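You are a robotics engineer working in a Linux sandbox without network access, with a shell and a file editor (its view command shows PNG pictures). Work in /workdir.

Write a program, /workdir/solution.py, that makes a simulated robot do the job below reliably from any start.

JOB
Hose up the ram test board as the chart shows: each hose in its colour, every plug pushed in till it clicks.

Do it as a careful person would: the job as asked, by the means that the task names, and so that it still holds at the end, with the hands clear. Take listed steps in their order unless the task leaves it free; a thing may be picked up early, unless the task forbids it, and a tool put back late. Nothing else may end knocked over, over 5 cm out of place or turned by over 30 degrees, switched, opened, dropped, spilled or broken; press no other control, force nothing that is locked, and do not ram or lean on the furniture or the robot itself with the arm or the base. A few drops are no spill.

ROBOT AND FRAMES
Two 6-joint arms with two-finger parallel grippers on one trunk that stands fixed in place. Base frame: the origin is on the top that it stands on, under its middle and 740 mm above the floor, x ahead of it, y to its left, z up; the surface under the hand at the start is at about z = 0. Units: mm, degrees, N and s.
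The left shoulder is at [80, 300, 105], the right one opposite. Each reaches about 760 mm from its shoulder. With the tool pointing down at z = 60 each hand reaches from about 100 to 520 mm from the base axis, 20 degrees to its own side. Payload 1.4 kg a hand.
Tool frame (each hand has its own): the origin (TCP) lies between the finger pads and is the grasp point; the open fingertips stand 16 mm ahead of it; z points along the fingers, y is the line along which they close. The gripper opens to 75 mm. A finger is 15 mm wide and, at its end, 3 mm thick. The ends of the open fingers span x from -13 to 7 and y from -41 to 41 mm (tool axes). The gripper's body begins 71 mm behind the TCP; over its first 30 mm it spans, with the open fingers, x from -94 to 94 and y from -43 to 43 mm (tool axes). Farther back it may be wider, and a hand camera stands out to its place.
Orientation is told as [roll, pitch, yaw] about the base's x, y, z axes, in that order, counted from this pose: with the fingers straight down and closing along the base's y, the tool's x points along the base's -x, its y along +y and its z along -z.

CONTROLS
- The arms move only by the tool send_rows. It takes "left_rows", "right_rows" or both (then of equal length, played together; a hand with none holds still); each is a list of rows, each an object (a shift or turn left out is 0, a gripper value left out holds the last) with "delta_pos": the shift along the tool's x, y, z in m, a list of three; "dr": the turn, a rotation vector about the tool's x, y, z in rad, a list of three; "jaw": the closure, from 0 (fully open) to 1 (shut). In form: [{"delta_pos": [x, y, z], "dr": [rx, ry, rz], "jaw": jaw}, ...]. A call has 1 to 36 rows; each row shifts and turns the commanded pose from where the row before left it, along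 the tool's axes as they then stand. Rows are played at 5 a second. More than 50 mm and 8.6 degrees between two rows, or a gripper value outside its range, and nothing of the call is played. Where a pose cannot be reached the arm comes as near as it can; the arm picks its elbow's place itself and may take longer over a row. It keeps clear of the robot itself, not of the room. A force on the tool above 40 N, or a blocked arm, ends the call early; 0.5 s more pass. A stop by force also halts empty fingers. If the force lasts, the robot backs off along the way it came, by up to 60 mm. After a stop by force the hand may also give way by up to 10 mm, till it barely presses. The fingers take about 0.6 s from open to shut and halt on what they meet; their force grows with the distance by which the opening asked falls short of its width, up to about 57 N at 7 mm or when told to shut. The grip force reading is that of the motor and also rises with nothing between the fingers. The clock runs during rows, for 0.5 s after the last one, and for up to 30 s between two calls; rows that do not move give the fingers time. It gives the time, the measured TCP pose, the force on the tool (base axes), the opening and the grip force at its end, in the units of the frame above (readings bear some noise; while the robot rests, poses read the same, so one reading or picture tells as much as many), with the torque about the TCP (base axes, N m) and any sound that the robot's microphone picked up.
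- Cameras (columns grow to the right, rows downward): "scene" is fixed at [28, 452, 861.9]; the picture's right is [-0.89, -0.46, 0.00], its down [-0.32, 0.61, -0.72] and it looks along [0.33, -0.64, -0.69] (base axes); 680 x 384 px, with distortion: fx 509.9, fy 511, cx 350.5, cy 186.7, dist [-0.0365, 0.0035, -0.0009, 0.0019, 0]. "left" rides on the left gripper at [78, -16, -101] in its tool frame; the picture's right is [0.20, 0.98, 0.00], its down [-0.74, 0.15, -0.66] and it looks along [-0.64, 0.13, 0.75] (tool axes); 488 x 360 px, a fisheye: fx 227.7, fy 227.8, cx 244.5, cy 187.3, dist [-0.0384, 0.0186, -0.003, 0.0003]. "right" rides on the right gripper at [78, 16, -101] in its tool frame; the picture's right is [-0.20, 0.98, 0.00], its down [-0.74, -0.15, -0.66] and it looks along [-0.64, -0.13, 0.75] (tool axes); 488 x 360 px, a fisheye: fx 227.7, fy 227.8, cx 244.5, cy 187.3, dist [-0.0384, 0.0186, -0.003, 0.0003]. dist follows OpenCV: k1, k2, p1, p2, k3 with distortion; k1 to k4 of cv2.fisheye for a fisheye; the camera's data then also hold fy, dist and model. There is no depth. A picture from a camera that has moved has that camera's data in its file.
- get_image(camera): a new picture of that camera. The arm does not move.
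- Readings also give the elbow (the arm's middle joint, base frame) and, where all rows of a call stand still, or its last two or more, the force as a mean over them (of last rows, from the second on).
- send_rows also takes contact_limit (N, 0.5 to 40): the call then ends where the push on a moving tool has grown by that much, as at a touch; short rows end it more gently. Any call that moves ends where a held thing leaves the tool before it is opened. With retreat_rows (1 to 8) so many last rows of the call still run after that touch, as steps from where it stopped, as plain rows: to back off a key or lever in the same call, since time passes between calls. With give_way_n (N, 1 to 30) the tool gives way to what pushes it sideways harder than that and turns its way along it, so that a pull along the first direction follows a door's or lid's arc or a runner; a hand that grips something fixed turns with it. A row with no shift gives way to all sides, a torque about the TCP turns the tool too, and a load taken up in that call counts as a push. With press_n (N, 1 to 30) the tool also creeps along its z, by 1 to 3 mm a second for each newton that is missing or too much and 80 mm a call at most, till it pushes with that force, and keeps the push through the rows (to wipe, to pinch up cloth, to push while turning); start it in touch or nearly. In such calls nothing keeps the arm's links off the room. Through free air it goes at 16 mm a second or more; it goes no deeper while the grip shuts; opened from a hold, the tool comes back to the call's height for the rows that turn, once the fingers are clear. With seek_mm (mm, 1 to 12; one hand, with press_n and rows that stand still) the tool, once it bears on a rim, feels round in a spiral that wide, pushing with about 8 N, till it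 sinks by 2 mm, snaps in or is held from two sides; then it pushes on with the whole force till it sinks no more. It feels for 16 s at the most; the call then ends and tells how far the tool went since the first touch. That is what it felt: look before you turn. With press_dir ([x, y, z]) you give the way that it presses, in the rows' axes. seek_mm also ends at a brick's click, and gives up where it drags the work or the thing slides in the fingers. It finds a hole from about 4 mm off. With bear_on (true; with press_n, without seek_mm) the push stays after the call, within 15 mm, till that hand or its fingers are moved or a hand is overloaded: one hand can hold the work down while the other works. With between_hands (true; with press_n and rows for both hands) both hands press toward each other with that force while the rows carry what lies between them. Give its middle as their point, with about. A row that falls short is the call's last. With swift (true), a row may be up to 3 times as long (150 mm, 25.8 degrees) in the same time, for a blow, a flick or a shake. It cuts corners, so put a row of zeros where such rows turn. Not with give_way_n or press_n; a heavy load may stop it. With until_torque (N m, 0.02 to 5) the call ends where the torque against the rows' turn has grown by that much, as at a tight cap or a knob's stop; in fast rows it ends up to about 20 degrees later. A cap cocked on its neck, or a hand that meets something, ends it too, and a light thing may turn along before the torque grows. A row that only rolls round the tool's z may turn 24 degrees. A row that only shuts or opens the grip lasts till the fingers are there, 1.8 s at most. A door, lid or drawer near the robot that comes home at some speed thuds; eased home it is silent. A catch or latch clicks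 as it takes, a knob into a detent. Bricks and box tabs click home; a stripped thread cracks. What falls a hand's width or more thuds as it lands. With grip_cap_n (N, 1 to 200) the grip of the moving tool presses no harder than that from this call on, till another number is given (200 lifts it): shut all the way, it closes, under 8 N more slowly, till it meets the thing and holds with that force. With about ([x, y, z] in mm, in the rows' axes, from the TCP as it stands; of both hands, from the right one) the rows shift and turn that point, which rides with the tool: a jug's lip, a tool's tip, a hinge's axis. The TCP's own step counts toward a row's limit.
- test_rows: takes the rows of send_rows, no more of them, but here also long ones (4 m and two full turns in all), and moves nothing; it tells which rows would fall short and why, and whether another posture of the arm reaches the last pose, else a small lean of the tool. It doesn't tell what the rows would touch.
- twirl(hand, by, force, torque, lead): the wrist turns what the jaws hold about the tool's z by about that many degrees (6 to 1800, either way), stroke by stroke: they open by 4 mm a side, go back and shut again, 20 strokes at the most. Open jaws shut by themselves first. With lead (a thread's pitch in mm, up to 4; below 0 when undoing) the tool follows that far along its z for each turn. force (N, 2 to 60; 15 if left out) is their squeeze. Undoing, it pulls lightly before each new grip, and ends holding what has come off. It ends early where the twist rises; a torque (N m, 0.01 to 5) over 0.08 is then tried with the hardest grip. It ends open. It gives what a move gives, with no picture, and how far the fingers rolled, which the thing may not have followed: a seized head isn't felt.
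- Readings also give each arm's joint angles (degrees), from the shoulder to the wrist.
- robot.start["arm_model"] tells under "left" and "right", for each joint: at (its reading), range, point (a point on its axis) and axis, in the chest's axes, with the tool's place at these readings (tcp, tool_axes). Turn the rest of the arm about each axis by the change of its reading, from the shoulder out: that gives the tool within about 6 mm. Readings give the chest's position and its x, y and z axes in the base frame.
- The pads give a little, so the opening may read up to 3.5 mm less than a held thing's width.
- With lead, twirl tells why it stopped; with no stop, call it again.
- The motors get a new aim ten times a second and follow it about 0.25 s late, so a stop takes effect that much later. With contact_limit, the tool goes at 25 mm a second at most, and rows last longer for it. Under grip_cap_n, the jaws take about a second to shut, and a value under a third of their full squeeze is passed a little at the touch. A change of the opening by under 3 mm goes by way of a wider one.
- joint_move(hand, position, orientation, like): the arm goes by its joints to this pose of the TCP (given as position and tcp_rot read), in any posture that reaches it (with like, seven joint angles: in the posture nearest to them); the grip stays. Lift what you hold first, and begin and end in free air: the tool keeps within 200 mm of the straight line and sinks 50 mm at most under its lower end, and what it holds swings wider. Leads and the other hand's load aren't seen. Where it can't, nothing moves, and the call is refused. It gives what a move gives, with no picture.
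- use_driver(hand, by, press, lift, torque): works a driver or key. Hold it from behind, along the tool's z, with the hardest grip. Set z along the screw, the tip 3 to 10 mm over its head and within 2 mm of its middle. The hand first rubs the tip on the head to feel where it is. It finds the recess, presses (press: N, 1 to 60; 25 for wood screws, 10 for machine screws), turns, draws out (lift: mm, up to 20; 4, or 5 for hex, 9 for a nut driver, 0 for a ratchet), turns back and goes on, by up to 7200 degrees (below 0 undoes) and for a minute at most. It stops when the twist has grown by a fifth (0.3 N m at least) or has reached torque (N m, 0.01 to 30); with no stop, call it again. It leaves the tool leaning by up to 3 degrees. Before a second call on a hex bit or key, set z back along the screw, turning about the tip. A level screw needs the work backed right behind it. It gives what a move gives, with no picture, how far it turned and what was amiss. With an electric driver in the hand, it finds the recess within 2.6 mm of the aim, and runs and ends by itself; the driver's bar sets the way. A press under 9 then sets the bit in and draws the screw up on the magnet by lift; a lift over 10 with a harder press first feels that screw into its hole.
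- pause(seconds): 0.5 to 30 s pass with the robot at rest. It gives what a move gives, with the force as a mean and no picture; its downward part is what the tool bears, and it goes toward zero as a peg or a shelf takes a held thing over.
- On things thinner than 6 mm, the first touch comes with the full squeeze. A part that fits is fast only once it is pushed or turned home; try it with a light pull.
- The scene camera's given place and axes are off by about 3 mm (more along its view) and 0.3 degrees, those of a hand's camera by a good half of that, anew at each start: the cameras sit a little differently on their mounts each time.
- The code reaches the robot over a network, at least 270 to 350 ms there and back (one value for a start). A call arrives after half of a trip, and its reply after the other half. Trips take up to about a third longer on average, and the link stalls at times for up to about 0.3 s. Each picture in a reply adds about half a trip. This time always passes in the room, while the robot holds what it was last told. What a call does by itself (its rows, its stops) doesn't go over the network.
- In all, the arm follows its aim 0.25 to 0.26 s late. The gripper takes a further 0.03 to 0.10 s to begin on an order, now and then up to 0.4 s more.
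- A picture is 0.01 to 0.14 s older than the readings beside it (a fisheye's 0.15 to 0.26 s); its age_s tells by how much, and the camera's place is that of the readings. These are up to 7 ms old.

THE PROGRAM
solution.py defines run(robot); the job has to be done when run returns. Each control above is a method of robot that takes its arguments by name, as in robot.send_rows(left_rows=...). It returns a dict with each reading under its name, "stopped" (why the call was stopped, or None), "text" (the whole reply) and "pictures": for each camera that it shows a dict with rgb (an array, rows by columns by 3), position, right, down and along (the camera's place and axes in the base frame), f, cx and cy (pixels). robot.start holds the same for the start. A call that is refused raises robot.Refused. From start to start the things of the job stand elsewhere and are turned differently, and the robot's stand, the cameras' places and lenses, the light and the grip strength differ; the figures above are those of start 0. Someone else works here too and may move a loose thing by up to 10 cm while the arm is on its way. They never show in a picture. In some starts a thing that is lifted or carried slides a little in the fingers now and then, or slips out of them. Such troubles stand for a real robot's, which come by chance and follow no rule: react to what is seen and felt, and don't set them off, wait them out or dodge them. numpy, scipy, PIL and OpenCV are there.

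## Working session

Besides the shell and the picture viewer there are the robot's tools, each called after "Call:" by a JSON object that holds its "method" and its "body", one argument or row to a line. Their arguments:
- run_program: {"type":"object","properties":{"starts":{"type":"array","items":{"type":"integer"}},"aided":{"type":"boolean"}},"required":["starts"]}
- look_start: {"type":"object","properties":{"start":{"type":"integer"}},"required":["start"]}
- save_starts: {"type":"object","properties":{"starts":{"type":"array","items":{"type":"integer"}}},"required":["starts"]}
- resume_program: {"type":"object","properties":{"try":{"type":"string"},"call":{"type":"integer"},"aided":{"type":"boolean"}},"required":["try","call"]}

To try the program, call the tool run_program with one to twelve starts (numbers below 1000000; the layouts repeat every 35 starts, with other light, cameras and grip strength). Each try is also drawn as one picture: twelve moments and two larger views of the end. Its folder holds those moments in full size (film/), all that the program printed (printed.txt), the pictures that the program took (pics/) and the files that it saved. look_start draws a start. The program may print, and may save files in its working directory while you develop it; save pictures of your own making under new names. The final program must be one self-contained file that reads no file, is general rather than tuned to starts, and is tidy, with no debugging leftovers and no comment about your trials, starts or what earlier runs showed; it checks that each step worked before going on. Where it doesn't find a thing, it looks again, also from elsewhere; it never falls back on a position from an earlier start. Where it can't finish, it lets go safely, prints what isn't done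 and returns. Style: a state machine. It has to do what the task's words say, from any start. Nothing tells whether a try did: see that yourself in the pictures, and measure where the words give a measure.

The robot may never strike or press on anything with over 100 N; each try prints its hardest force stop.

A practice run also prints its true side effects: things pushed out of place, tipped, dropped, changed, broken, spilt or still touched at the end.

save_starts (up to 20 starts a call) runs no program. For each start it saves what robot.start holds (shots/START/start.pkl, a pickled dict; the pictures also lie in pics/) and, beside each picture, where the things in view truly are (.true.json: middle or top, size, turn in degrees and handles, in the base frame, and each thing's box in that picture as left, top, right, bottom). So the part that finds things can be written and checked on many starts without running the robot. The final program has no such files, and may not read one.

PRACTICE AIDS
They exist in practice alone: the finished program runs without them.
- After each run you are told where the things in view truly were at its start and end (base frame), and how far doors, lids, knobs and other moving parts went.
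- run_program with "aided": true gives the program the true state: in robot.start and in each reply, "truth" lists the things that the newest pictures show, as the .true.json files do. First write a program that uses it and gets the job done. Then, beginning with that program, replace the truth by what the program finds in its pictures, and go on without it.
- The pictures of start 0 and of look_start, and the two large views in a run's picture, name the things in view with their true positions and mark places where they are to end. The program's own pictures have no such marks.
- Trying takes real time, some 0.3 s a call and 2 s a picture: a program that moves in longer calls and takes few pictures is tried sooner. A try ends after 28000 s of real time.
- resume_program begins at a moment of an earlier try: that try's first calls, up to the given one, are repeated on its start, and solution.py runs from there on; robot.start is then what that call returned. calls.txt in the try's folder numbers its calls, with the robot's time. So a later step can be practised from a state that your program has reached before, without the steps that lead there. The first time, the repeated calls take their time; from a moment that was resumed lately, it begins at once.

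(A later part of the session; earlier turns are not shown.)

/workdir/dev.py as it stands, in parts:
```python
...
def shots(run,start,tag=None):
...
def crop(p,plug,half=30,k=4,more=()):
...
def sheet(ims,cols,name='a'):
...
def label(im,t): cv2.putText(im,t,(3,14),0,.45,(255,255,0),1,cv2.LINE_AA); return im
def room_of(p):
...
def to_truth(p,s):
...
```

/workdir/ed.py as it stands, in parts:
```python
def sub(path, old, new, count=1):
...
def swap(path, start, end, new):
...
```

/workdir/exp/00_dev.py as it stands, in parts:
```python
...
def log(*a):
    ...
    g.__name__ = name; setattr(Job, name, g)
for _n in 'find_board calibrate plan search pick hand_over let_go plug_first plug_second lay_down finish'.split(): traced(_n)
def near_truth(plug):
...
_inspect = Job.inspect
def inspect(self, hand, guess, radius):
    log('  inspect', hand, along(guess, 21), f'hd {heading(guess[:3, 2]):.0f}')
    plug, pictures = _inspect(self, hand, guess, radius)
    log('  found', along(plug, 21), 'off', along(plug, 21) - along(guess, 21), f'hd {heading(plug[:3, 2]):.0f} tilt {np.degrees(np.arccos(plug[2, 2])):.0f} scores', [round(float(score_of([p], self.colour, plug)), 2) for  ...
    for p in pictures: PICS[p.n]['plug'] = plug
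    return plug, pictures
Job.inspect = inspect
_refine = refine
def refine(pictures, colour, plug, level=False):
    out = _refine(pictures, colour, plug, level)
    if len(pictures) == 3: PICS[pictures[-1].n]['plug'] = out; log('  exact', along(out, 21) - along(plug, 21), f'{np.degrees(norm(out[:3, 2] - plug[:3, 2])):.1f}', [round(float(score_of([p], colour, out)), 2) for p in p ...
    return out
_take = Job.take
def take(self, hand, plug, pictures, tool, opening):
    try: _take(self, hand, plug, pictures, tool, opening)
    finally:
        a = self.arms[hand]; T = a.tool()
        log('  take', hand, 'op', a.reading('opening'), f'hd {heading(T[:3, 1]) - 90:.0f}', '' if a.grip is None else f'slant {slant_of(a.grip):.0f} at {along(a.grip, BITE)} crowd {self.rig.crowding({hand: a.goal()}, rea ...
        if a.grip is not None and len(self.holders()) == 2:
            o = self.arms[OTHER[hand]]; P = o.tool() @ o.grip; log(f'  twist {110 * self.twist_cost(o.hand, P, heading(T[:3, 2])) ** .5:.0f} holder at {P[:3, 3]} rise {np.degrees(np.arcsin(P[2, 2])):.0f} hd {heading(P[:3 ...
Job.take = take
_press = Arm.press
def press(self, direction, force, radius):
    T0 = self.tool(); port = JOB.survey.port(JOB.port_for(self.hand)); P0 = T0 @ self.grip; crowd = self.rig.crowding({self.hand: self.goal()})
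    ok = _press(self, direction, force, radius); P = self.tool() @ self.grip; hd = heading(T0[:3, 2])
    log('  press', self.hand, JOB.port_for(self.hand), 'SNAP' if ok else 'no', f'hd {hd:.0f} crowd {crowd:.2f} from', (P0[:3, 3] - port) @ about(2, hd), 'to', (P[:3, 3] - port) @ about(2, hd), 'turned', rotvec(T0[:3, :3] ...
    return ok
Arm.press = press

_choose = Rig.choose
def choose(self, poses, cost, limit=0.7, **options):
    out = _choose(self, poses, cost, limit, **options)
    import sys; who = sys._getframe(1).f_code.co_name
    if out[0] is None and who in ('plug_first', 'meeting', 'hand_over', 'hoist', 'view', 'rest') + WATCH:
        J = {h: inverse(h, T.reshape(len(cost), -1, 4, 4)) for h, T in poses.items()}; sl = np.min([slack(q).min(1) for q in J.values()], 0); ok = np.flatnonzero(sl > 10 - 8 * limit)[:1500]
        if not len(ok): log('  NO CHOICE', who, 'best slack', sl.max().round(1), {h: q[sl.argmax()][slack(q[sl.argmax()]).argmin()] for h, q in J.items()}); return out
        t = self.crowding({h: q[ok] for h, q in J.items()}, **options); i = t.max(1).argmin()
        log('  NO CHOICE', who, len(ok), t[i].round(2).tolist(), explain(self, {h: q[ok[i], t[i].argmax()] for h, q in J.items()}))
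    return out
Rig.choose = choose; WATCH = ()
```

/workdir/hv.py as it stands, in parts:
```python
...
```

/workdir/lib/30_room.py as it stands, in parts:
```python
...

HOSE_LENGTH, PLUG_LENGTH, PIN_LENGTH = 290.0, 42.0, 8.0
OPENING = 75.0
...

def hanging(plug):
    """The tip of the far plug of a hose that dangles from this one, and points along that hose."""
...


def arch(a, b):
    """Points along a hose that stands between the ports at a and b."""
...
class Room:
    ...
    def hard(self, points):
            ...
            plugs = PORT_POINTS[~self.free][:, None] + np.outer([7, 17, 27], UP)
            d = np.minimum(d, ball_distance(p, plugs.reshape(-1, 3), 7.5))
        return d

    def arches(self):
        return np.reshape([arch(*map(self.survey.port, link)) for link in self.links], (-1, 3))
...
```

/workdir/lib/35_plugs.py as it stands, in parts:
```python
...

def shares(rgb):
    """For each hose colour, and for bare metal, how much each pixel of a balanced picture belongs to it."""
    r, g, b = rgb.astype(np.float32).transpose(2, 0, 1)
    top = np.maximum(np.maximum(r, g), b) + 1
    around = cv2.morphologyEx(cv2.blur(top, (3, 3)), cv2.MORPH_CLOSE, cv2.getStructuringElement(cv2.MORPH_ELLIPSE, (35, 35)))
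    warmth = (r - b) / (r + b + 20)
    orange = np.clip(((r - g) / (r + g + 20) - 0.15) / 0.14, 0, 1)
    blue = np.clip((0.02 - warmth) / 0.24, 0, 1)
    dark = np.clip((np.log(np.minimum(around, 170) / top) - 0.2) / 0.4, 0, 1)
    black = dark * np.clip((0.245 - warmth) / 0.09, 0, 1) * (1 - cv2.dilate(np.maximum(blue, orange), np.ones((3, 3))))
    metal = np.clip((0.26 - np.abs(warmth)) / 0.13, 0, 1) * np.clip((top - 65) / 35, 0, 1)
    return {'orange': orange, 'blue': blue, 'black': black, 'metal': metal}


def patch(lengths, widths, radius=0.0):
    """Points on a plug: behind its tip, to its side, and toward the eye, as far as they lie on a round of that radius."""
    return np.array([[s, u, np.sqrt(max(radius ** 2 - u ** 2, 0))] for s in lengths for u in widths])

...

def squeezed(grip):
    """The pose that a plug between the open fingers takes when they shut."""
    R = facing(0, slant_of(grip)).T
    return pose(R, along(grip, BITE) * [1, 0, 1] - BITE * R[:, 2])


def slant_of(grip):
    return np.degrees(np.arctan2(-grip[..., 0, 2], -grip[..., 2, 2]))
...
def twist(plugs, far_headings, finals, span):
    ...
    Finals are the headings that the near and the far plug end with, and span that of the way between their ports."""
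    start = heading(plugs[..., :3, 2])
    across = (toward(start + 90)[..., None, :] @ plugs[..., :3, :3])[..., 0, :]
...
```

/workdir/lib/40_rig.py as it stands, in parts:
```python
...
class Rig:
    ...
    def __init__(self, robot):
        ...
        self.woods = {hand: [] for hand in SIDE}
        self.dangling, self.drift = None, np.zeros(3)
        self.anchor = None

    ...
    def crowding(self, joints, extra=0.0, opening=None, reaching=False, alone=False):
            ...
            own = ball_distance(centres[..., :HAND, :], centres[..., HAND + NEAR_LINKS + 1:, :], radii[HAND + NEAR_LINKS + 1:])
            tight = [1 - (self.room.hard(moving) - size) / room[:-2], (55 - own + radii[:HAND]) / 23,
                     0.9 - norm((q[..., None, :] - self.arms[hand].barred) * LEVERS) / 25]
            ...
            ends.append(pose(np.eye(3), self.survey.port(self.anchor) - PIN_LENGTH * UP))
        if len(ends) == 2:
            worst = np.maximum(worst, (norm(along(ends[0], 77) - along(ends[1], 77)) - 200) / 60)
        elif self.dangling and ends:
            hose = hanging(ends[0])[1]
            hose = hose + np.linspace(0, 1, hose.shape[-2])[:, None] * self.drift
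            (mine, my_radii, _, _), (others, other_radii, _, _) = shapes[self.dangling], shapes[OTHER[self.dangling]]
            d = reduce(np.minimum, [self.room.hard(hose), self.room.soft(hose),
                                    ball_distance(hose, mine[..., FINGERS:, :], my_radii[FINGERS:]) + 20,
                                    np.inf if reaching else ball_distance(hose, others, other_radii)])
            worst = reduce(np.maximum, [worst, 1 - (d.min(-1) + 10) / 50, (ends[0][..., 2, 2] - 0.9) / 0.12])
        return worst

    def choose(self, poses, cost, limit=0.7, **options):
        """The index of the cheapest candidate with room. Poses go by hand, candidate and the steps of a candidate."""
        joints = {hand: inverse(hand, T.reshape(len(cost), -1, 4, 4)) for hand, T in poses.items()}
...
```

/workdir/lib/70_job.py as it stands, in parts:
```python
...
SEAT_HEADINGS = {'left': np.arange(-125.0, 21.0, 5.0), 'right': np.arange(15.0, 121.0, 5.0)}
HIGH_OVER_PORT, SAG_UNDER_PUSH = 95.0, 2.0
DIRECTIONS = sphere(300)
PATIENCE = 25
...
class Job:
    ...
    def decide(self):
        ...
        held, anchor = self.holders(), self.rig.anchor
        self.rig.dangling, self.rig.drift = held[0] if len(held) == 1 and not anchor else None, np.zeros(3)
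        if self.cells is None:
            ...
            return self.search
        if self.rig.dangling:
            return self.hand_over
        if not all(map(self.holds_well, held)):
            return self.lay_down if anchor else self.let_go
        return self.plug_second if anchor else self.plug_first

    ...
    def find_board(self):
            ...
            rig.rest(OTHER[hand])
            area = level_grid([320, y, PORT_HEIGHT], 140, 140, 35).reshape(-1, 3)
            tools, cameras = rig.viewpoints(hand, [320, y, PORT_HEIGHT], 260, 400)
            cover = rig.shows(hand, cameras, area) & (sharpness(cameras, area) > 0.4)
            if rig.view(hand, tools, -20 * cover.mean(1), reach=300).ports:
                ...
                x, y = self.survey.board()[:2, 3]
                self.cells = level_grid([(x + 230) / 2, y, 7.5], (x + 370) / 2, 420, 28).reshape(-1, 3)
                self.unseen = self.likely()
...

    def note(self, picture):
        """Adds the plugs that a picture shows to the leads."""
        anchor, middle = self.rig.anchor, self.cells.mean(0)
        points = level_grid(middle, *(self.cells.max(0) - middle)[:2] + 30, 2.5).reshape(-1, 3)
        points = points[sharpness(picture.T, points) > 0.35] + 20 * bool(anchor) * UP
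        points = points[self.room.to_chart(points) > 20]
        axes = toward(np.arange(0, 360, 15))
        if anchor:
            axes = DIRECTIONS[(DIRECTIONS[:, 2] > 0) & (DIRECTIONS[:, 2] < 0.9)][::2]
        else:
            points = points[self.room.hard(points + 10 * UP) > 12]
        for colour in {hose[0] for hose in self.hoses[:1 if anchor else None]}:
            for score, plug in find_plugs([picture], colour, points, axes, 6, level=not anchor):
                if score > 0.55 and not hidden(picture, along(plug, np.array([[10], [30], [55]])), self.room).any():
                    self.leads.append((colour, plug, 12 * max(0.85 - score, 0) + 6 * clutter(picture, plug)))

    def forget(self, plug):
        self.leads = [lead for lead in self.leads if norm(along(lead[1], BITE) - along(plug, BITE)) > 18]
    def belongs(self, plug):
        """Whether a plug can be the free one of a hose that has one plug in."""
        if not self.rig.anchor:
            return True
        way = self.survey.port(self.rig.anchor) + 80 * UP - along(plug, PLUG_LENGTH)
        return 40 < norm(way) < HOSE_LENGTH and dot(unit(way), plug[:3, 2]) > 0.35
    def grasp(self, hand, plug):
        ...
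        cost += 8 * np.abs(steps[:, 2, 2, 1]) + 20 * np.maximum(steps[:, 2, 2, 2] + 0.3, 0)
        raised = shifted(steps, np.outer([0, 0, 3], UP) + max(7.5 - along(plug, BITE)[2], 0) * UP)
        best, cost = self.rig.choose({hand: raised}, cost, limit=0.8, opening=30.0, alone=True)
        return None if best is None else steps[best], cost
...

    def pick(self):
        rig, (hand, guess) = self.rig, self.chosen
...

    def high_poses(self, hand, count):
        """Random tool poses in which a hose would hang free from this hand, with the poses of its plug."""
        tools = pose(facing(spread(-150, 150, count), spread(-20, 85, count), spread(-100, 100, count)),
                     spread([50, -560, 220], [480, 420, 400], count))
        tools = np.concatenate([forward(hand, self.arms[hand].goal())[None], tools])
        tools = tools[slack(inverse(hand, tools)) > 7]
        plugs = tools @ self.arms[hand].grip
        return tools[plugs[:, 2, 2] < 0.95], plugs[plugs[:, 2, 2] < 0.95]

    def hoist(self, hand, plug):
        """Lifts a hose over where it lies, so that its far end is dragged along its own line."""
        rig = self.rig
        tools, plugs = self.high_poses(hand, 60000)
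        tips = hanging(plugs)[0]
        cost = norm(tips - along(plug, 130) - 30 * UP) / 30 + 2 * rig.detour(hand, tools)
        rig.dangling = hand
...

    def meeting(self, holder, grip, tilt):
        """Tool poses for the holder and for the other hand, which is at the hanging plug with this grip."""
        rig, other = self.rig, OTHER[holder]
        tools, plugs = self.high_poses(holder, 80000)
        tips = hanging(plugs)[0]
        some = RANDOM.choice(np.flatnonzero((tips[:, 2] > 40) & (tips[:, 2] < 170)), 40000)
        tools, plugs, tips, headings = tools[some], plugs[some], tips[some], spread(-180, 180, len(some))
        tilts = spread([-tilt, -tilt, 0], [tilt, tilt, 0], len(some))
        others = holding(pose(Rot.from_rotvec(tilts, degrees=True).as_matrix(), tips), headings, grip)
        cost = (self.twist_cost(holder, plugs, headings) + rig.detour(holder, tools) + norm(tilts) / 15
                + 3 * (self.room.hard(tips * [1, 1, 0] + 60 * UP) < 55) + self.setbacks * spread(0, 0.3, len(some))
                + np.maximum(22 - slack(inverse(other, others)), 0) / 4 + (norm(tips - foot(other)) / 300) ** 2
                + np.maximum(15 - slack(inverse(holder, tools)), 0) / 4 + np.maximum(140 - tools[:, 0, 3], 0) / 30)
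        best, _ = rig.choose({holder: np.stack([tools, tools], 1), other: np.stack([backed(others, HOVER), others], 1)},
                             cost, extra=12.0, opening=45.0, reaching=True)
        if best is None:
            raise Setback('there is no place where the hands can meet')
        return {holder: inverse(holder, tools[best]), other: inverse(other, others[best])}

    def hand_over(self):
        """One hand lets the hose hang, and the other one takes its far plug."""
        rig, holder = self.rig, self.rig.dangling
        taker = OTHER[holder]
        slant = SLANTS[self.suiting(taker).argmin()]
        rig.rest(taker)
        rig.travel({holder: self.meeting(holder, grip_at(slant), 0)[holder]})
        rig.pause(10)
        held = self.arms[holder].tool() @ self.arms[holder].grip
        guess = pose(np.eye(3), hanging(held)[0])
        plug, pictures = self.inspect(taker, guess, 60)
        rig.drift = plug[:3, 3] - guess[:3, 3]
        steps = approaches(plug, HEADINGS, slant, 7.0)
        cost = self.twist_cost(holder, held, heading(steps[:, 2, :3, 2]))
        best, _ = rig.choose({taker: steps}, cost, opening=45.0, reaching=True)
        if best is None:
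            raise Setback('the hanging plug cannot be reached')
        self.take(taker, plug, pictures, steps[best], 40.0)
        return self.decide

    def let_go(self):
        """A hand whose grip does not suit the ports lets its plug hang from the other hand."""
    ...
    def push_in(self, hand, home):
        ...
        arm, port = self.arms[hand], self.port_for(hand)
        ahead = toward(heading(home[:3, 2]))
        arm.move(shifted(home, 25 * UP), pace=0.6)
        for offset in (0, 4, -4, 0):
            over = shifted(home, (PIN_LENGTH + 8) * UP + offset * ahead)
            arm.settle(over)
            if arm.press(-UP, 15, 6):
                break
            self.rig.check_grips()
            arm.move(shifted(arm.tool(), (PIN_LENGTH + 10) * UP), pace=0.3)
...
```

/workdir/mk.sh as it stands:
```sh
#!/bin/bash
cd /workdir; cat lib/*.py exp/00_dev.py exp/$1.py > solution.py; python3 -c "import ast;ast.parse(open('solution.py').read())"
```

```bash
cd /workdir; cat ed.py; cat mock_extra.py; cat mk_all.sh; python3 hv.py 12 find_board 0-8 0
```

```text
def sub(path, old, new, count=1):
    path='/workdir/'+path; s=open(path).read(); assert old in s, (path, old); open(path,'w').write(s.replace(old,new,count))
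def swap(path, start, end, new):
    path='/workdir/'+path; s=open(path).read(); a=s.index(start); b=s.index(end,a) if end else len(s); open(path,'w').write(s[:a]+new+s[b:])
# oracle world for the kinematic mock
W={'loose':[], 'free':None}
for t in {tuple(t['centre']):t for t in Mock().start['truth'] if t['name'].endswith('air hose')}.values():
    c=np.array(t['corners'],float); i,j=np.unravel_index(norm(c[:,None]-c).argmax(),(4,4)); ax=unit((c[j]-c[i])*[1,1,0])
    if not any(h[0]==t['name'].split()[0] and norm(h[1][0][:3,3]+h[1][1][:3,3]-c[i]-c[j])<25 for h in W['loose']):
        W['loose'].append((t['name'].split()[0],[plug_pose(c[i]*[1,1,0]+7.5*UP-11*ax,ax),plug_pose(c[j]*[1,1,0]+7.5*UP+11*ax,-ax)]))
def world(colour):
    J=G['JOB']; out=[p for c,ps in W['loose'] if c==colour for p in ps]
    if J.rig.dangling: a=J.arms[J.rig.dangling]; out.append(pose(np.eye(3),hanging(a.tool()@a.grip)[0]+[8,-10,5]))
    if W['free'] is not None and colour==J.colour: out.append(W['free'])
    return out
def find_plugs(pictures,colour,points,axes,count,level=False):
    return [(0.9,p) for p in world(colour) if len(points) and norm((points-along(p,31))[:,:2 if len(pictures)==1 else 3]).min()<6]
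G['find_plugs']=find_plugs; G['_refine']=lambda pictures,colour,plug,level=False: plug; G['score_of']=lambda *a: 0.9; G['clutter']=lambda *a: 0
_t=G['_take']
def _take(self,hand,plug,*a):
    _t(self,hand,plug,*a); W['loose']=[h for h in W['loose'] if min(norm(p[:3,3]-plug[:3,3]) for p in h[1])>1]; W['free']=None
G['_take']=_take
_ld=Job.lay_down
def lay_down(self):
    r=_ld(self); W['free']=self.leads[-1][1]; return r
Job.lay_down=lay_down
G['shares']=lambda rgb:None; G['pickle']=type('P',(),{'dump':staticmethod(lambda *a:None)}); G['PATIENCE']=5
if len(W['loose'])!=5: print('hoses known',[h[0] for h in W['loose']])
#!/bin/bash
cd /workdir; echo "$@" | tr ' ' '\n' | OMP_NUM_THREADS=1 OPENBLAS_NUM_THREADS=1 xargs -P2 -I{} sh -c 'python3 mock.py {} > /tmp/mock{}.out 2>&1'
for s in "$@"; do echo "$s: $(grep -h 'hoses known' /tmp/mock$s.out) $(grep -E 'STATE' /tmp/mock_start$s/log.txt | grep -v -E 'calibrate|find_board' | awk '{print $4}' | sed 's/hand_over/H/;s/pick/p/;s/plug_first/1/;s/plug_second/2/;s/let_go/LG/;s/lay_down/LD/;s/finish/F/' | tr -d '\n') $(tail -1 /tmp/mock_start$s/log.txt)"; grep SETBACK /tmp/mock_start$s/log.txt | cut -d' ' -f5- | cut -c1-110| sort | uniq -c; done
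```

View /workdir/view/a.png

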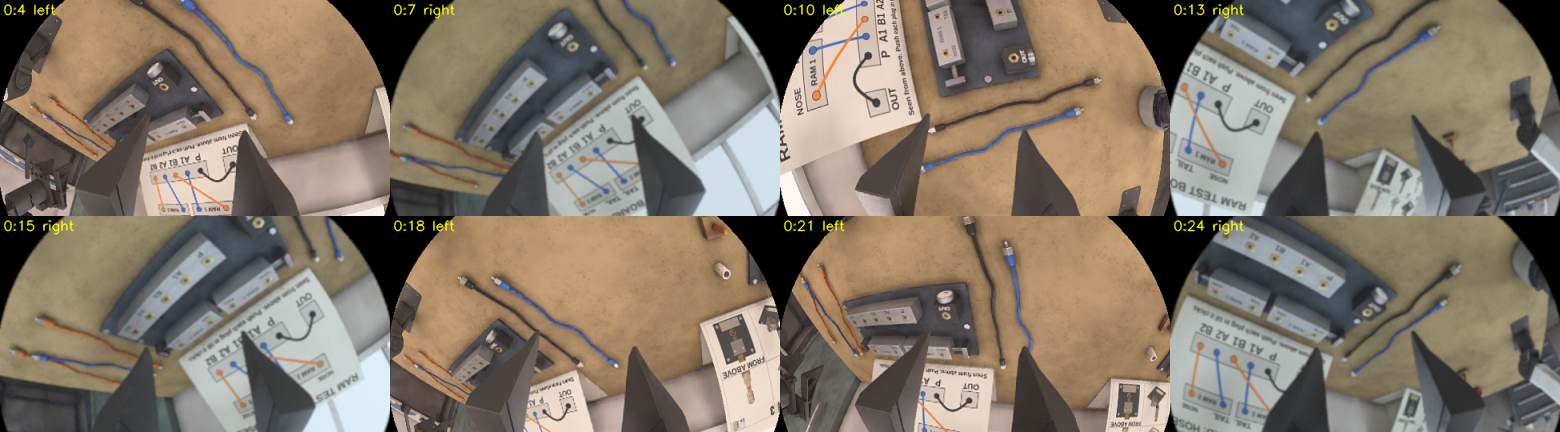

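```bash
cd /workdir; cat > /tmp/p1.py <<'E'
import sys; sys.path.insert(0,'/workdir')
from ed import *
swap('lib/30_room.py','def hanging(plug):','def arch(a, b):','''def leaning(plug):
    """The way that a hose leaves a held plug: it is bent somewhat away from the hand, along the plug's x."""
    return unit(plug[..., :3, 2] + 0.35 * plug[..., :3, 0])


def hanging(plug, drift=None):
    """The tip of the far plug of a hose that dangles from this one, and points along that hose.

    Drift is how far that tip was seen to be off its usual place: outward, sideways and up."""
    lean = leaning(plug)
    rise, rises = np.degrees(np.arcsin(np.clip(lean[..., 2], -1, 1))), [-90, -65, -20, 10, 40, 70]
    out, drop = np.interp(rise, rises, [0, 60, 110, 128, 136, 132]), np.interp(rise, rises, [353, 338, 300, 268, 235, 205])
    offset = np.stack([out, 0 * out, -drop], -1) + (0 if drift is None else drift)
    tip = along(plug, 21) + (about(2, heading(lean)) @ offset[..., None])[..., 0]
    knots = np.stack([along(plug, PLUG_LENGTH), along(plug, PLUG_LENGTH) + 90 * lean, tip + 220 * UP, tip], -2)
    t = np.linspace(0.15, 1, 14)[:, None]
    return tip, np.hstack([(1 - t) ** 3, 3 * t * (1 - t) ** 2, 3 * t * t * (1 - t), t ** 3]) @ knots


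''')
sub('lib/30_room.py','''    def arches(self):''','''    def resting(self, points):
        """These points, each at the height of the axis of a plug that lies there on the table or the board."""
        p, z = apply(inv(self.survey.board()), points)[..., :2], 0.0
        for low, high in BLOCKS:
            z = np.maximum(z, high[2] * ((p > low[:2]) & (p < high[:2])).all(-1))
        return points * [1, 1, 0] + np.multiply.outer(z + PLUG_RADIUS, UP)

    def arches(self):''')
sub('lib/30_room.py','HOSE_LENGTH, PLUG_LENGTH, PIN_LENGTH = 290.0, 42.0, 8.0','HOSE_LENGTH, PLUG_LENGTH, PLUG_RADIUS, PIN_LENGTH = 290.0, 42.0, 7.5, 8.0')
sub('lib/30_room.py','plugs.reshape(-1, 3), 7.5))','plugs.reshape(-1, 3), PLUG_RADIUS))')

swap('lib/35_plugs.py','def shares(rgb):','def patch(','''def shares(rgb):
    """For each hose colour, and for bare metal, how much each pixel of a balanced picture belongs to it."""
    def behind(image):
        return cv2.morphologyEx(cv2.blur(image, (3, 3)), cv2.MORPH_CLOSE, cv2.getStructuringElement(cv2.MORPH_ELLIPSE, (35, 35)))

    r, g, b = rgb.astype(np.float32).transpose(2, 0, 1)
    top, warmth = np.maximum(np.maximum(r, g), b) + 1, (r - b) / (r + b + 20)
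    ground = np.clip(behind(warmth), -0.2, 0.27)
    orange = np.clip(((r - g) / (r + g + 20) - 0.15) / 0.14, 0, 1)
    blue = np.clip(((ground - warmth) / (ground + 0.5) - 0.31) / 0.31, 0, 1)
    dark = np.clip((np.log(np.minimum(behind(top), 170) / top) - 0.2) / 0.4, 0, 1)
    black = dark * np.clip((0.245 - warmth) / 0.09, 0, 1) * (1 - cv2.dilate(np.maximum(blue, orange), np.ones((3, 3))))
    metal = np.clip((0.26 - np.abs(warmth)) / 0.13, 0, 1) * np.clip((top - 65) / 35, 0, 1)
    return {'orange': orange, 'blue': blue, 'black': black, 'metal': metal}


''')
swap('lib/35_plugs.py','def squeezed(grip):','def slant_of','''def squeezed(grip):
    """The pose that a plug between the open fingers takes when they shut, with its x pointing away from the hand."""
    R = facing(0, slant_of(grip)).T @ about(2, 180 * (slant_of(grip) < 0))
    return pose(R, along(grip, BITE) * [1, 0, 1] - BITE * R[:, 2])


''')
sub('lib/35_plugs.py','start = heading(plugs[..., :3, 2])','start = heading(leaning(plugs))')

sub('lib/40_rig.py','self.dangling, self.drift = None, np.zeros(3)\n        self.anchor = None','self.dangling = self.drift = self.anchor = None')
sub('lib/40_rig.py','(55 - own + radii[:HAND]) / 23','(55 + extra / 2 - own + radii[:HAND]) / 23')
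swap('lib/40_rig.py','        if len(ends) == 2:','    def choose(','''        if len(ends) == 2:
            worst = np.maximum(worst, (norm(along(ends[0], 77) - along(ends[1], 77)) - 200) / 60)
        elif ends and not self.anchor:
            worst = np.maximum(worst, np.minimum((ends[0][..., 2, 0] + 0.2) / 0.45, 0.95))  # or the hose falls over the hand
        if self.dangling and len(ends) == 1:
            hose = hanging(ends[0], self.drift)[1]
            (mine, my_radii, _, _), (others, other_radii, _, _) = shapes[self.dangling], shapes[OTHER[self.dangling]]
            d = reduce(np.minimum, [self.room.hard(hose), self.room.soft(hose),
                                    ball_distance(hose, mine[..., FINGERS:, :], my_radii[FINGERS:]) + 20,
                                    np.inf if reaching else ball_distance(hose, others, other_radii)])
            worst = np.maximum(worst, np.minimum(1 - (d.min(-1) + 10) / 50, 0.98))
        return worst

''')

J='lib/70_job.py'
sub(J,"self.rig.dangling, self.rig.drift = held[0] if len(held) == 1 and not anchor else None, np.zeros(3)","self.rig.dangling, self.rig.drift = held[0] if len(held) == 1 and not anchor else None, None")
sub(J,"            return self.hand_over\n","            return self.show\n")
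sub(J,"cover = rig.shows(hand, cameras, area) & (sharpness(cameras, area) > 0.4)","cover = rig.shows(hand, cameras, area) * np.clip(4 * sharpness(cameras, area) - 1.5, 0, 1)")
sub(J,"self.cells = level_grid([(x + 230) / 2, y, 7.5], (x + 370) / 2, 420, 28).reshape(-1, 3)","self.cells = self.room.resting(level_grid([(x + 230) / 2, y, 0], (x + 370) / 2, 420, 28).reshape(-1, 3))")
swap(J,"    def note(self, picture):","    def forget(",'''    def note(self, picture):
        """Adds the plugs that a picture shows to the leads."""
        anchor, middle = self.rig.anchor, self.cells.mean(0)
        points = self.room.resting(level_grid(middle, *(self.cells.max(0) - middle)[:2] + 30, 2.5).reshape(-1, 3))
        points = points[sharpness(picture.T, points) > 0.35] + 20 * bool(anchor) * UP
        points = points[(self.room.to_chart(points) > 20) & (self.room.hard(points + 10 * UP) > 9)]
        axes = DIRECTIONS[(DIRECTIONS[:, 2] > 0) & (DIRECTIONS[:, 2] < 0.9)][::2] if anchor else toward(np.arange(0, 360, 15))
        for colour in {hose[0] for hose in self.hoses[:1 if anchor else None]}:
            for score, plug in find_plugs([picture], colour, points, axes, 7, level=not anchor):
                if score > 0.55 and not hidden(picture, along(plug, np.array([[10], [30], [55]])), self.room).any():
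                    on_board = self.room.resting(along(plug, BITE))[2] > 10
                    self.leads.append((colour, plug, 12 * max(0.85 - score, 0) + 6 * clutter(picture, plug) + 5 * on_board))

''')
sub(J,"        raised = shifted(steps, np.outer([0, 0, 3], UP) + max(7.5 - along(plug, BITE)[2], 0) * UP)\n","        sunk = max((self.room.resting(along(plug, BITE)) - along(plug, BITE))[2], 0)\n        raised = shifted(steps, np.outer([0, 0, 3], UP) + sunk * UP)\n")
swap(J,"    def inspect(self, hand, guess, radius):","    def pick(self):",'''    def inspect(self, hand, guess, radius):
        """The pose of a plug within that radius of the guess, from the first two views that agree on it, and those views."""
        rig, pictures, centre = self.rig, [], along(guess, SLEEVE_MIDDLE)
        other = self.arms[OTHER[hand]]
        balls = arm_balls(other.hand, other.goal(), other.reading('opening'))[:2]
        steps = np.arange(-radius, radius + 1, 2.6 + radius / 100)
        points = centre + np.stack(np.meshgrid(steps, steps, steps[np.abs(steps) < 90]), -1).reshape(-1, 3)
        points = points[(points[:, 2] > 0) & (norm(points - centre) < radius)]
        wanted = np.vstack([along(guess, np.array([[-15], [85]] * 5)), centre + 0.55 * radius * sphere(14)])
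        for _ in range(4):
            tools, cameras = rig.viewpoints(hand, centre, 125 + 0.8 * radius, 185 + 0.8 * radius)
            eyes = cameras[:, :3, 3]
            d = unit(eyes - centre)
            backdrop = centre - d * (centre[2] / np.maximum(d[:, 2:], 0.2))
            cost = 12 * np.maximum(np.abs(d @ guess[:3, 2]) - 0.5, 0) + 12 * np.maximum(0.45 - d[:, 2], 0)
            cost += 8 * self.room.cuts(backdrop, eyes, balls) + 3 * (self.room.hard(backdrop + 30 * UP) < 25)
            cost += 1.2 * (~rig.shows(hand, cameras, wanted)).sum(1)
            cost += sum(25 * np.maximum(d @ unit(p.T[:3, 3] - centre) - 0.72, 0) for p in pictures) / max(len(pictures), 1)
            picture, found = rig.view(hand, tools, cost, shake=0.7), []
            for pair in ([p, picture] for p in pictures if unit(p.T[:3, 3] - centre) @ unit(picture.T[:3, 3] - centre) < 0.94):
                found += [(norm(along(plug, SLEEVE_MIDDLE) - centre) / radius / 5 - score, plug, pair) for score, plug
                          in find_plugs(pair, self.colour, points, DIRECTIONS[DIRECTIONS @ guess[:3, 2] > 0.65], 3)
                          if score > 0.58 and self.belongs(plug)]
            if found:
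                return min(found, key=lambda item: item[0])[1:]
            pictures.append(picture)
        raise Setback(f'the {self.colour} plug is not where it was expected')

    def take(self, hand, plug, pictures, steps, opening):
        """Goes over a plug, makes sure that it is still there, and shuts the fingers on it."""
        rig, arm = self.rig, self.arms[hand]
        rig.travel({hand: inverse(hand, steps[0])}, shake=0.7, opening=45.0)
        near, sleeve = rig.look(hand), along(plug, SLEEVE_MIDDLE)
        exact = refine([*pictures, near, near], self.colour, plug)
        if abs(exact[2, 2]) < 0.2 and abs((self.room.resting(sleeve) - sleeve)[2]) < 7:
            flat = plug_pose(self.room.resting(along(exact, SLEEVE_MIDDLE)), unit(exact[:3, 2] * [1, 1, 0]))
            exact = refine([near], self.colour, flat, level=True)
        if score_of([near], self.colour, exact) < 0.5:
            raise Setback(f'the {self.colour} plug has moved')
        R = turn(np.degrees(np.cross(plug[:3, 2], exact[:3, 2])))
        hover, close, there = pose(R, along(exact, BITE) - R @ along(plug, BITE)) @ steps
        bias = arm.settle(close, opening=opening)
        arm.move(shifted(there, bias), pace=0.15, shake=0.3)
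        grip = squeezed(inv(arm.tool()) @ exact)
        if not PLUG_GRIP < arm.jaws(0) < MORE_THAN_PLUG:
            arm.jaws(opening)
            arm.move(close, hover, pace=0.5)
            raise Setback('the fingers did not shut on the plug alone')
        arm.grip, arm.sure = grip, True

''')
swap(J,"    def high_poses(self, hand, count):","    def hoist(",'''    def high_poses(self, hand, count):
        """Random tool poses in which a hose would hang free from this hand, with the poses of its plug.

        Once it is known how the hose hangs, they keep the hand's tilt, and some are its present pose."""
        now = forward(hand, self.arms[hand].goal())
        tools = pose(facing(spread(-150, 150, count), spread(-20, 85, count), spread(-100, 100, count)),
                     spread([50, -560, 200], [480, 420, 400], count))
        if self.rig.drift is not None:
            tools[:, :3, :3] = about(2, spread(-120, 120, count)) @ now[:3, :3]
            tools[:count // 500] = now
        tools = tools[slack(inverse(hand, tools)) > 7]
        plugs = tools @ self.arms[hand].grip
        return tools[plugs[:, 2, 0] < 0.05], plugs[plugs[:, 2, 0] < 0.05]

''')
swap(J,"    def meeting(self, holder, grip, tilt):","    def let_go(",'''    def meeting(self, holder, grip, tilt):
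        """Joint angles for the holder and for the other hand, which is at the hanging plug with this grip."""
        rig, other = self.rig, OTHER[holder]
        tools, plugs = self.high_poses(holder, 80000)
        tips = hanging(plugs, rig.drift)[0]
        high = np.flatnonzero((tips[:, 2] > 40) & (tips[:, 2] < 170))
        if not len(high):
            raise Setback('the hose does not hang as it should')
        some = RANDOM.choice(high, 40000)
        tools, plugs, tips, headings = tools[some], plugs[some], tips[some], spread(-180, 180, len(some))
        tilts = spread([-tilt, -tilt, 0], [tilt, tilt, 0], len(some))
        others = holding(pose(Rot.from_rotvec(tilts, degrees=True).as_matrix(), tips), headings, grip)
        detour = rig.detour(holder, tools)
        cost = (self.twist_cost(holder, plugs, headings) + detour + 2 * (detour > 0.01) + norm(tilts) / 15
                + 3 * (self.room.hard(tips * [1, 1, 0] + 60 * UP) < 55) + self.setbacks * spread(0, 0.3, len(some))
                + np.maximum(22 - slack(inverse(other, others)), 0) / 4 + ((norm(tips - foot(other)) - 300) / 120) ** 2
                + np.maximum(15 - slack(inverse(holder, tools)), 0) / 4 + np.maximum(140 - tools[:, 0, 3], 0) / 30)
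        best, _ = rig.choose({holder: np.stack([tools, tools], 1), other: np.stack([backed(others, HOVER), others], 1)},
                             cost, extra=12.0, opening=45.0, reaching=True)
        if best is None:
            raise Setback('there is no place where the hands can meet')
        return {holder: inverse(holder, tools[best]), other: inverse(other, others[best])}

    def present(self):
        """Brings the hanging plug to where the free hand can take it; returns that hand and the slant for it."""
        rig, holder = self.rig, self.rig.dangling
        taker = OTHER[holder]
        slant = SLANTS[self.suiting(taker).argmin()]
        goal = self.meeting(holder, grip_at(slant), 0)[holder]
        if np.abs(goal - self.arms[holder].goal()).max() > 0.1:
            rig.rest(taker)
            rig.travel({holder: goal})
            rig.pause(4 if rig.drift is None else 8)
        return taker, slant

    def held(self):
        """The pose of the plug that the hose hangs from."""
        arm = self.arms[self.rig.dangling]
        return arm.tool() @ arm.grip

    def show(self):
        """One hand lets the hose hang, and the other one looks from afar how it hangs."""
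        taker, _ = self.present()
        usual = hanging(self.held())[0]
        plug, _ = self.inspect(taker, pose(np.eye(3), usual), 180)
        self.rig.drift = (plug[:3, 3] - usual) @ about(2, heading(leaning(self.held())))
        return self.hand_over

    def hand_over(self):
        """The free hand takes the hanging plug."""
        rig = self.rig
        taker, slant = self.present()
        plug, pictures = self.inspect(taker, pose(np.eye(3), hanging(self.held(), rig.drift)[0]), 50)
        steps = approaches(plug, HEADINGS, slant, 7.0)
        cost = self.twist_cost(rig.dangling, self.held(), heading(steps[:, 2, :3, 2]))
        best, _ = rig.choose({taker: steps}, cost, limit=0.85, opening=45.0, reaching=True)
        if best is None:
            raise Setback('the hanging plug cannot be reached')
        self.take(taker, plug, pictures, steps[best], 40.0)
        return self.decide

''')
sub(J,'''        if not self.rig.anchor:
            return True
        way =''','''        if self.rig.dangling:
            return self.room.hard(along(plug, SLEEVE_MIDDLE)) > 12 and norm(plug[:3, 3] - self.held()[:3, 3]) > 60
        if not self.rig.anchor:
            return True
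        way =''')
sub(J,'"""Whether a plug can be the free one of a hose that has one plug in."""','"""Whether a plug can be the free one of the hose in work."""')
swap(J,"        ahead = toward(heading(home[:3, 2]))","            self.rig.check_grips()",'''        arm.move(shifted(home, 25 * UP), pace=0.6)
        for ahead, pitch, roll, radius in TRIES:
            over = nudged(home @ arm.grip, [roll, pitch, 0, ahead, 0, PIN_LENGTH + 8]) @ inv(arm.grip)
            arm.settle(over)
            if arm.press(-UP, 15, radius):
                break
''')
sub(J,"HIGH_OVER_PORT, SAG_UNDER_PUSH = 95.0, 2.0\n","HIGH_OVER_PORT, SAG_UNDER_PUSH = 95.0, 3.5\n# Tries at a port: how far ahead of it, the plug's pitch and roll, and how wide to feel round.\nTRIES = [(0, 0, 0, 6), (0, 3, 0, 7), (4, 2, 3, 8), (-4, 2, -3, 8), (0, -4, 0, 10), (0, 6, 0, 10)]\n")

D='exp/00_dev.py'
sub(D,"plan search pick hand_over","plan search pick show hand_over")
sub(D,"if len(pictures) == 3: PICS","if len(pictures) == 4 or len(pictures) == 1 and TAG[0] == 'pick': PICS")
sub(D,"""    for p in pictures: PICS[p.n]['plug'] = plug
""","""    for p in pictures: PICS[p.n]['plug'] = plug
    if self.rig.dangling: P = self.held(); log(f'  held {P[:3, 3]} x_z {P[2, 0]:.2f} rise {np.degrees(np.arcsin(P[2, 2])):.0f} drift', (plug[:3, 3] - hanging(P)[0]) @ about(2, heading(leaning(P))))
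""")
sub(D,"    plug, pictures = _inspect(self, hand, guess, radius)\n","""    try: plug, pictures = _inspect(self, hand, guess, radius)
    except Setback: log('  lost; truth', brief(plugs(self.colour))); raise
""")
sub(D,"""f'slant {slant_of(a.grip):.0f} at {along(a.grip, BITE)} crowd""","""f'slant {slant_of(a.grip):.0f} at {along(a.grip, BITE)} tipz {apply(T, [2, 0, 14])[2] - 2:.1f} crowd""")
sub(D,"""'op', self.reading('opening'))
    return ok""","""'op', self.reading('opening'), [v for k, v in SPY.last.items() if 'first touch' in k], (SPY.last.get('stopped') or '').split('): ')[-1][:28])
    return ok""")
open('/workdir/'+D,'a').write('''
_play = Rig.play; DQ = []
def play(self, paths, opening=None, **options):
    n = {h: len(a.barred) for h, a in self.arms.items()}
    try: _play(self, paths, opening, **options)
    except Setback:
        for h in paths:
            if len(self.arms[h].barred) > n[h] or 'force' in (SPY.last.get('stopped') or '') or 'block' in (SPY.last.get('stopped') or ''):
                log('   CUT', explain(self, {h: self.arms[h].goal()}), 'path', paths[h][::max(len(paths[h]) // 4, 1)].round().tolist(), 'other', self.arms[OTHER[h]].goal(), 'F', self.arms[h].reading('force'))
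        raise
    for h in paths: a = self.arms[h]; DQ.append((h, a.joints(), a.aim, a.reading('force'), a.reading('moment')))
    pickle.dump(DQ, open('dq.pkl', 'wb'))
    if SPY.t > LIMIT: raise TimeoutError
Rig.play = play; LIMIT = 1e9
''')
sub('mock_extra.py',"hanging(a.tool()@a.grip)[0]+[8,-10,5]","hanging(a.tool()@a.grip,np.array([30,-45,15]))[0]")
sub('mock_extra.py',"_t(self,hand,plug,*a); W['loose']","_t(self,hand,plug,*a); W['loose']")
E
python3 /tmp/p1.py && ./mk.sh e5 && time ./mk_all.sh 3 0 && cat /tmp/mock3.out; grep -A3 -E "STATE (show|hand_over)" /tmp/mock_start3/log.txt | head -40 | cut -c1-170
```

```text
3:  pshowH12pshowH12pshowH12pshowH12pshowH12F [282 834] END left 0 real 60 cpu 60
      1 SETBACK find_board the board is not in sight line [1064] []
0:  pshowH12pshowH12pshowH12pshowH1LDp2pshowH1LDp2F [306 925] END left 0 real 69 cpu 68
find_board: the board is not in sight
mock ok 3 834
[85 249] STATE show ('black', 'OUT', 'P') ['left'] 
[88 265]   inspect right [224.4 -53.4  71.5] hd 0
[92 276]   found [170.3 -52.9  86.5] off [-54.1   0.5  15. ] hd 0 tilt 0 scores [0.9, 0.9] truth blue  [ -76.3 -120.1  -78.5] tilt 91 yaw -111.0
[92 276]   held [311.   64.5 263.2] x_z -0.19 rise 55 drift [ 30. -45.  15.]
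[92 276] STATE hand_over ('black', 'OUT', 'P') ['left'] 
[92 276]   inspect right [170.3 -52.9  86.5] hd 0
[96 284]   found [170.3 -52.9  86.5] off [-0. -0.  0.] hd 0 tilt 0 scores [0.9, 0.9] truth blue  [ -76.3 -120.1  -78.5] tilt 91 yaw -111.0
[96 284]   held [311.   64.5 263.2] x_z -0.19 rise 55 drift [ 30. -45.  15.]
--
[126 366] STATE show ('orange', 'B1', 'NOSE1') ['right'] 
[128 378]   inspect left [133.5  16.3 104.1] hd 0
[132 389]   found [100.6  59.2 119.1] off [-33.   42.9  15. ] hd 0 tilt 0 scores [0.9, 0.9] truth blue  [  57.4  184.8 -111.1] tilt 91 yaw -67.0
[132 389]   held [281.1  32.9 333.4] x_z -0.19 rise 24 drift [ 30. -45.  15.]
[132 389] STATE hand_over ('orange', 'B1', 'NOSE1') ['right'] 
[132 389]   inspect left [100.6  59.2 119.1] hd 0
[136 399]   found [100.6  59.2 119.1] off [0. 0. 0.] hd 0 tilt 0 scores [0.9, 0.9] truth blue  [  57.4  184.8 -111.1] tilt 91 yaw -67.0
[136 399]   held [281.1  32.9 333.4] x_z -0.19 rise 24 drift [ 30. -45.  15.]
--
[168 489] STATE show ('blue', 'A1', 'TAIL1') ['left'] 
[171 503]   inspect right [ 364.6 -212.3   66. ] hd 0
[175 512]   found [ 382.1 -263.5   81. ] off [ 17.5 -51.2  15. ] hd 0 tilt 0 scores [0.9, 0.9] truth blue  [ 26.9 -12.5 -73. ] tilt 91 yaw -103.0
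[175 512]   held [ 219.  -180.1  265.7] x_z -0.15 rise 46 drift [ 30. -45.  15.]
[175 512] STATE hand_over ('blue', 'A1', 'TAIL1') ['left'] 
[175 512]   inspect right [ 382.1 -263.5   81. ] hd 0
[179 522]   found [ 382.1 -263.5   81. ] off [0. 0. 0.] hd 0 tilt 0 scores [0.9, 0.9] truth blue  [ 26.9 -12.5 -73. ] tilt 91 yaw -103.0
[179 522]   held [ 219.  -180.1  265.7] x_z -0.15 rise 46 drift [ 30. -45.  15.]
--
[210 614] STATE show ('blue', 'A2', 'TAIL2') ['right'] 
[212 626]   inspect left [186.   28.9 129.5] hd 0
[216 636]   found [201.7  80.6 144.5] off [15.8 51.7 15. ] hd 0 tilt 0 scores [0.9, 0.9] truth blue  [ -43.7  163.4 -136.5] tilt 91 yaw -67.0
[216 636]   held [285.1 -82.2 344.5] x_z -0.24 rise 35 drift [ 30. -45.  15.]
[216 636] STATE hand_over ('blue', 'A2', 'TAIL2') ['right'] 
[216 636]   inspect left [201.7  80.6 144.5] hd 0
[220 646]   found [201.7  80.6 144.5] off [-0.  0.  0.] hd 0 tilt 0 scores [0.9, 0.9] truth blue  [ -43.7  163.4 -136.5] tilt 91 yaw -67.0
[220 646]   held [285.1 -82.2 344.5] x_z -0.24 rise 35 drift [ 30. -45.  15.]
--
[251 738] STATE show ('orange', 'B2', 'NOSE2') ['right'] 
[254 751]   inspect left [195.6  36.   91.6] hd 0
[258 763]   found [178.2  87.2 106.6] off [-17.5  51.2  15. ] hd 0 tilt 0 scores [0.9, 0.9] truth blue  [-20.2 156.8 -98.6] tilt 91 yaw -67.0
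[258 763]   held [341.1   3.8 304.9] x_z -0.21 rise 36 drift [ 30. -45.  15.]
real	1m10.307s
user	2m6.021s
sys	0m3.157s
```

```bash
cd /workdir; python3 - <<'E'
from ed import *
sub('lib/70_job.py',"np.clip(4 * sharpness(cameras, area) - 1.5, 0, 1)","np.clip(5 * sharpness(cameras, area) - 1.4, 0, 1)")
sub('lib/70_job.py',"level_grid([320, y, PORT_HEIGHT], 140, 140, 35)","level_grid([340, y, PORT_HEIGHT], 120, 140, 20)")
sub('lib/70_job.py',"rig.viewpoints(hand, [320, y, PORT_HEIGHT], 260, 400)","rig.viewpoints(hand, [340, y, PORT_HEIGHT], 260, 400)")
E
cat > q12.py <<'E'
from dev import *
# leads in search pictures against the truth
import time
run=int(sys.argv[1]); ims=[]; good=[]; 
for s in map(int,sys.argv[2:]):
    for p in shots(run,s,'search'):
        J=Job.__new__(Job); J.room=room_of(p); J.survey=J.room.survey; J.rig=type('R',(),dict(anchor=None)); J.hoses=list(HOSES); J.leads=[]
        x,y=J.survey.board()[:2,3]; J.cells=J.room.resting(level_grid([(x+230)/2,y,0],(x+370)/2,420,28).reshape(-1,3)); J.note(p)
        for col,plug,cost in J.leads:
            c=apply(to_truth(p,s),along(plug,21)); d=min([norm(c-t['centre']) for t in p.truth if t['name']==col+' hose plug']+[999]); sc=score_of([p],col,plug)
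            if d>30 or c[2]>12: ims.append(label(crop(p,plug,24,3),f'{s}:{p.n} {col[:3]} {sc:.2f} {"OK" if d<30 else ""}'))
            else: good.append((col,sc))
for col in('black','blue','orange'): v=[g[1] for g in good if g[0]==col]; print(col,len(v),np.percentile(v,[10,50,90]))
print(len(ims)); sheet(ims[:60],10)
E
time python3 q12.py 12 0 3 4 7 9 16
```

```text
black 16 [0.65 0.82 0.88]
blue 54 [0.74 0.91 0.95]
orange 35 [0.68 0.78 0.86]
43
real	1m24.854s
user	1m51.147s
sys	0m5.593s
```

View /workdir/view/a.png

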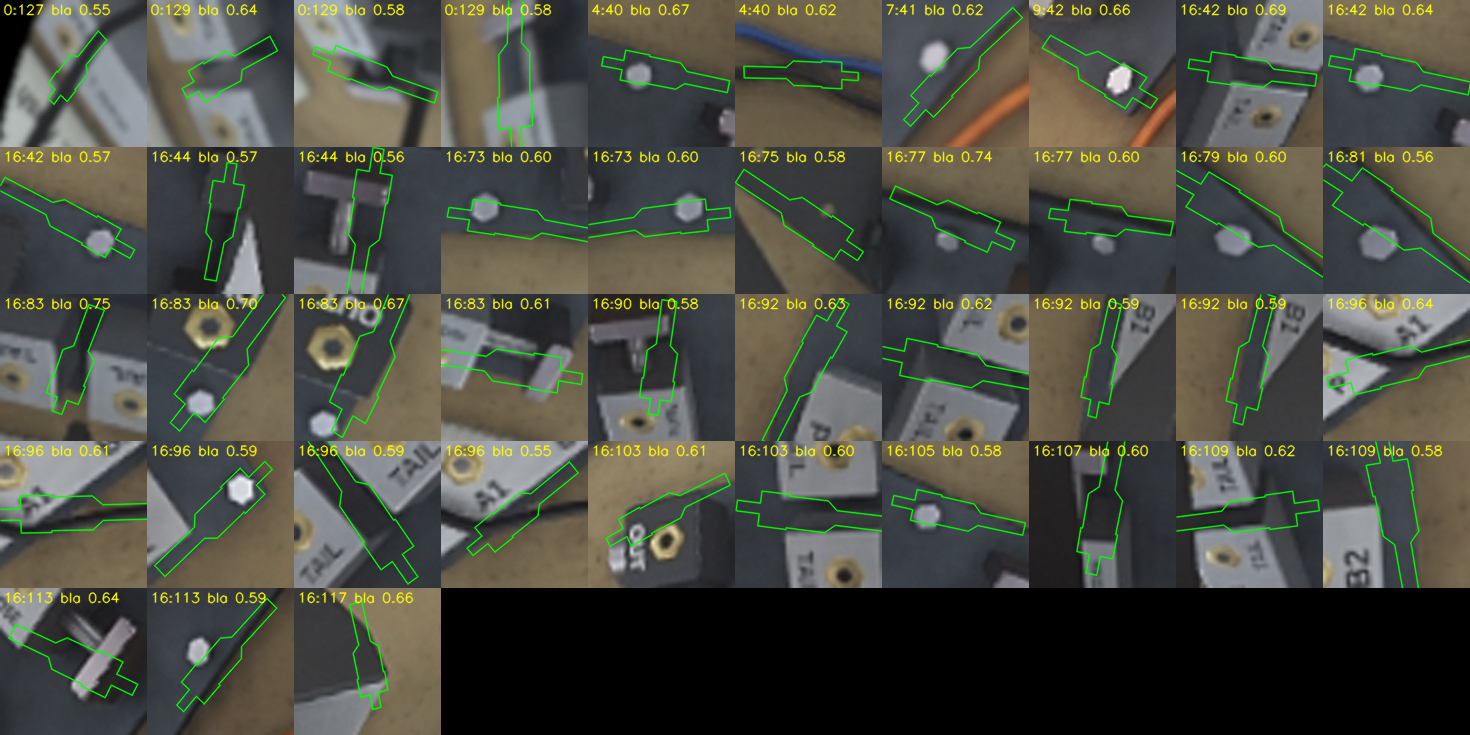

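```bash
cd /workdir; cat > q13.py <<'E'
from dev import *
for s in (0,3,4,7,9,16):
    ps=shots(12,s)
    for hand in SIDE:
        plate=[];sl=[];hose=[]
        for p in ps:
            if p.hand!=hand: continue
            R=room_of(p); im=(p.rgb*p.gain).astype(np.float32)
            pts=apply(R.survey.board(),[[x,y,10] for x in(-5,5,15) for y in(40,70,100,130)]); ok=~hidden(p,pts,R)&(sharpness(p.T,pts)>.5)
            if p.ports and ok.any(): plate+=list(p.sample(pts[ok][None],im)[0])
            if hasattr(p,'plug') and p.n<100:
                sl.append(p.sample(along(p.plug,np.array([[27],[31],[35]]))[None],im)[0].mean(0)); hose.append(p.sample(along(p.plug,np.array([[50],[55]]))[None],im)[0].mean(0))
        def f(v): 
            if not len(v): return '-'
            v=np.array(v); w=(v[:,0]-v[:,2])/(v[:,0]+v[:,2]+20); return f'{np.median(v,0).round()} w {np.percentile(w,[10,50,90]).round(2)}'
        print(s,hand,'plate',f(plate),'sleeve',f(sl),'hose',f(hose))
E
python3 q13.py; python3 - <<'E'
import sys; sys.argv=['']; exec(open('/workdir/dev.py').read())
ps=[p for p in shots(12,16,'search') if p.n in(79,83,92,103)]
sheet([np.vstack([p.rgb[:230],(p.shares['black'][:230,:,None]*[255,255,255]).astype(np.uint8)]) for p in ps],4)
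E
```

```text
0 left plate [65. 62. 61.] w [0.02 0.03 0.04] sleeve [69. 60. 54.] w [0.09 0.1  0.11] hose [55. 47. 43.] w [0.1  0.1  0.11]
0 right plate [75. 73. 73.] w [0.   0.01 0.02] sleeve [63. 57. 55.] w [0.06 0.06 0.07] hose [54. 48. 45.] w [0.07 0.08 0.08]
3 left plate [80. 77. 78.] w [0.   0.01 0.03] sleeve [70. 63. 61.] w [0.06 0.07 0.07] hose [65. 57. 56.] w [0.07 0.07 0.08]
3 right plate [72. 68. 69.] w [0.   0.01 0.03] sleeve - hose -
4 left plate [80. 76. 77.] w [0.   0.01 0.03] sleeve [64. 58. 55.] w [0.07 0.07 0.07] hose [56. 48. 47.] w [0.07 0.07 0.08]
4 right plate [78. 75. 76.] w [-0.    0.01  0.03] sleeve - hose -
7 left plate [75. 72. 72.] w [0.01 0.02 0.03] sleeve [70. 62. 58.] w [0.07 0.08 0.09] hose [58. 50. 46.] w [0.08 0.09 0.09]
7 right plate [75. 72. 72.] w [0.   0.02 0.03] sleeve - hose -
9 left plate [85. 83. 83.] w [-0.    0.01  0.02] sleeve [71. 63. 60.] w [0.07 0.07 0.08] hose [60. 52. 49.] w [0.07 0.08 0.08]
9 right plate [72. 69. 70.] w [0.   0.01 0.02] sleeve - hose -
16 left plate [78. 76. 77.] w [-0.01  0.    0.02] sleeve [73. 67. 66.] w [0.05 0.06 0.06] hose [74. 66. 63.] w [0.05 0.06 0.07]
16 right plate [79. 76. 77.] w [-0.    0.01  0.04] sleeve - hose -
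```

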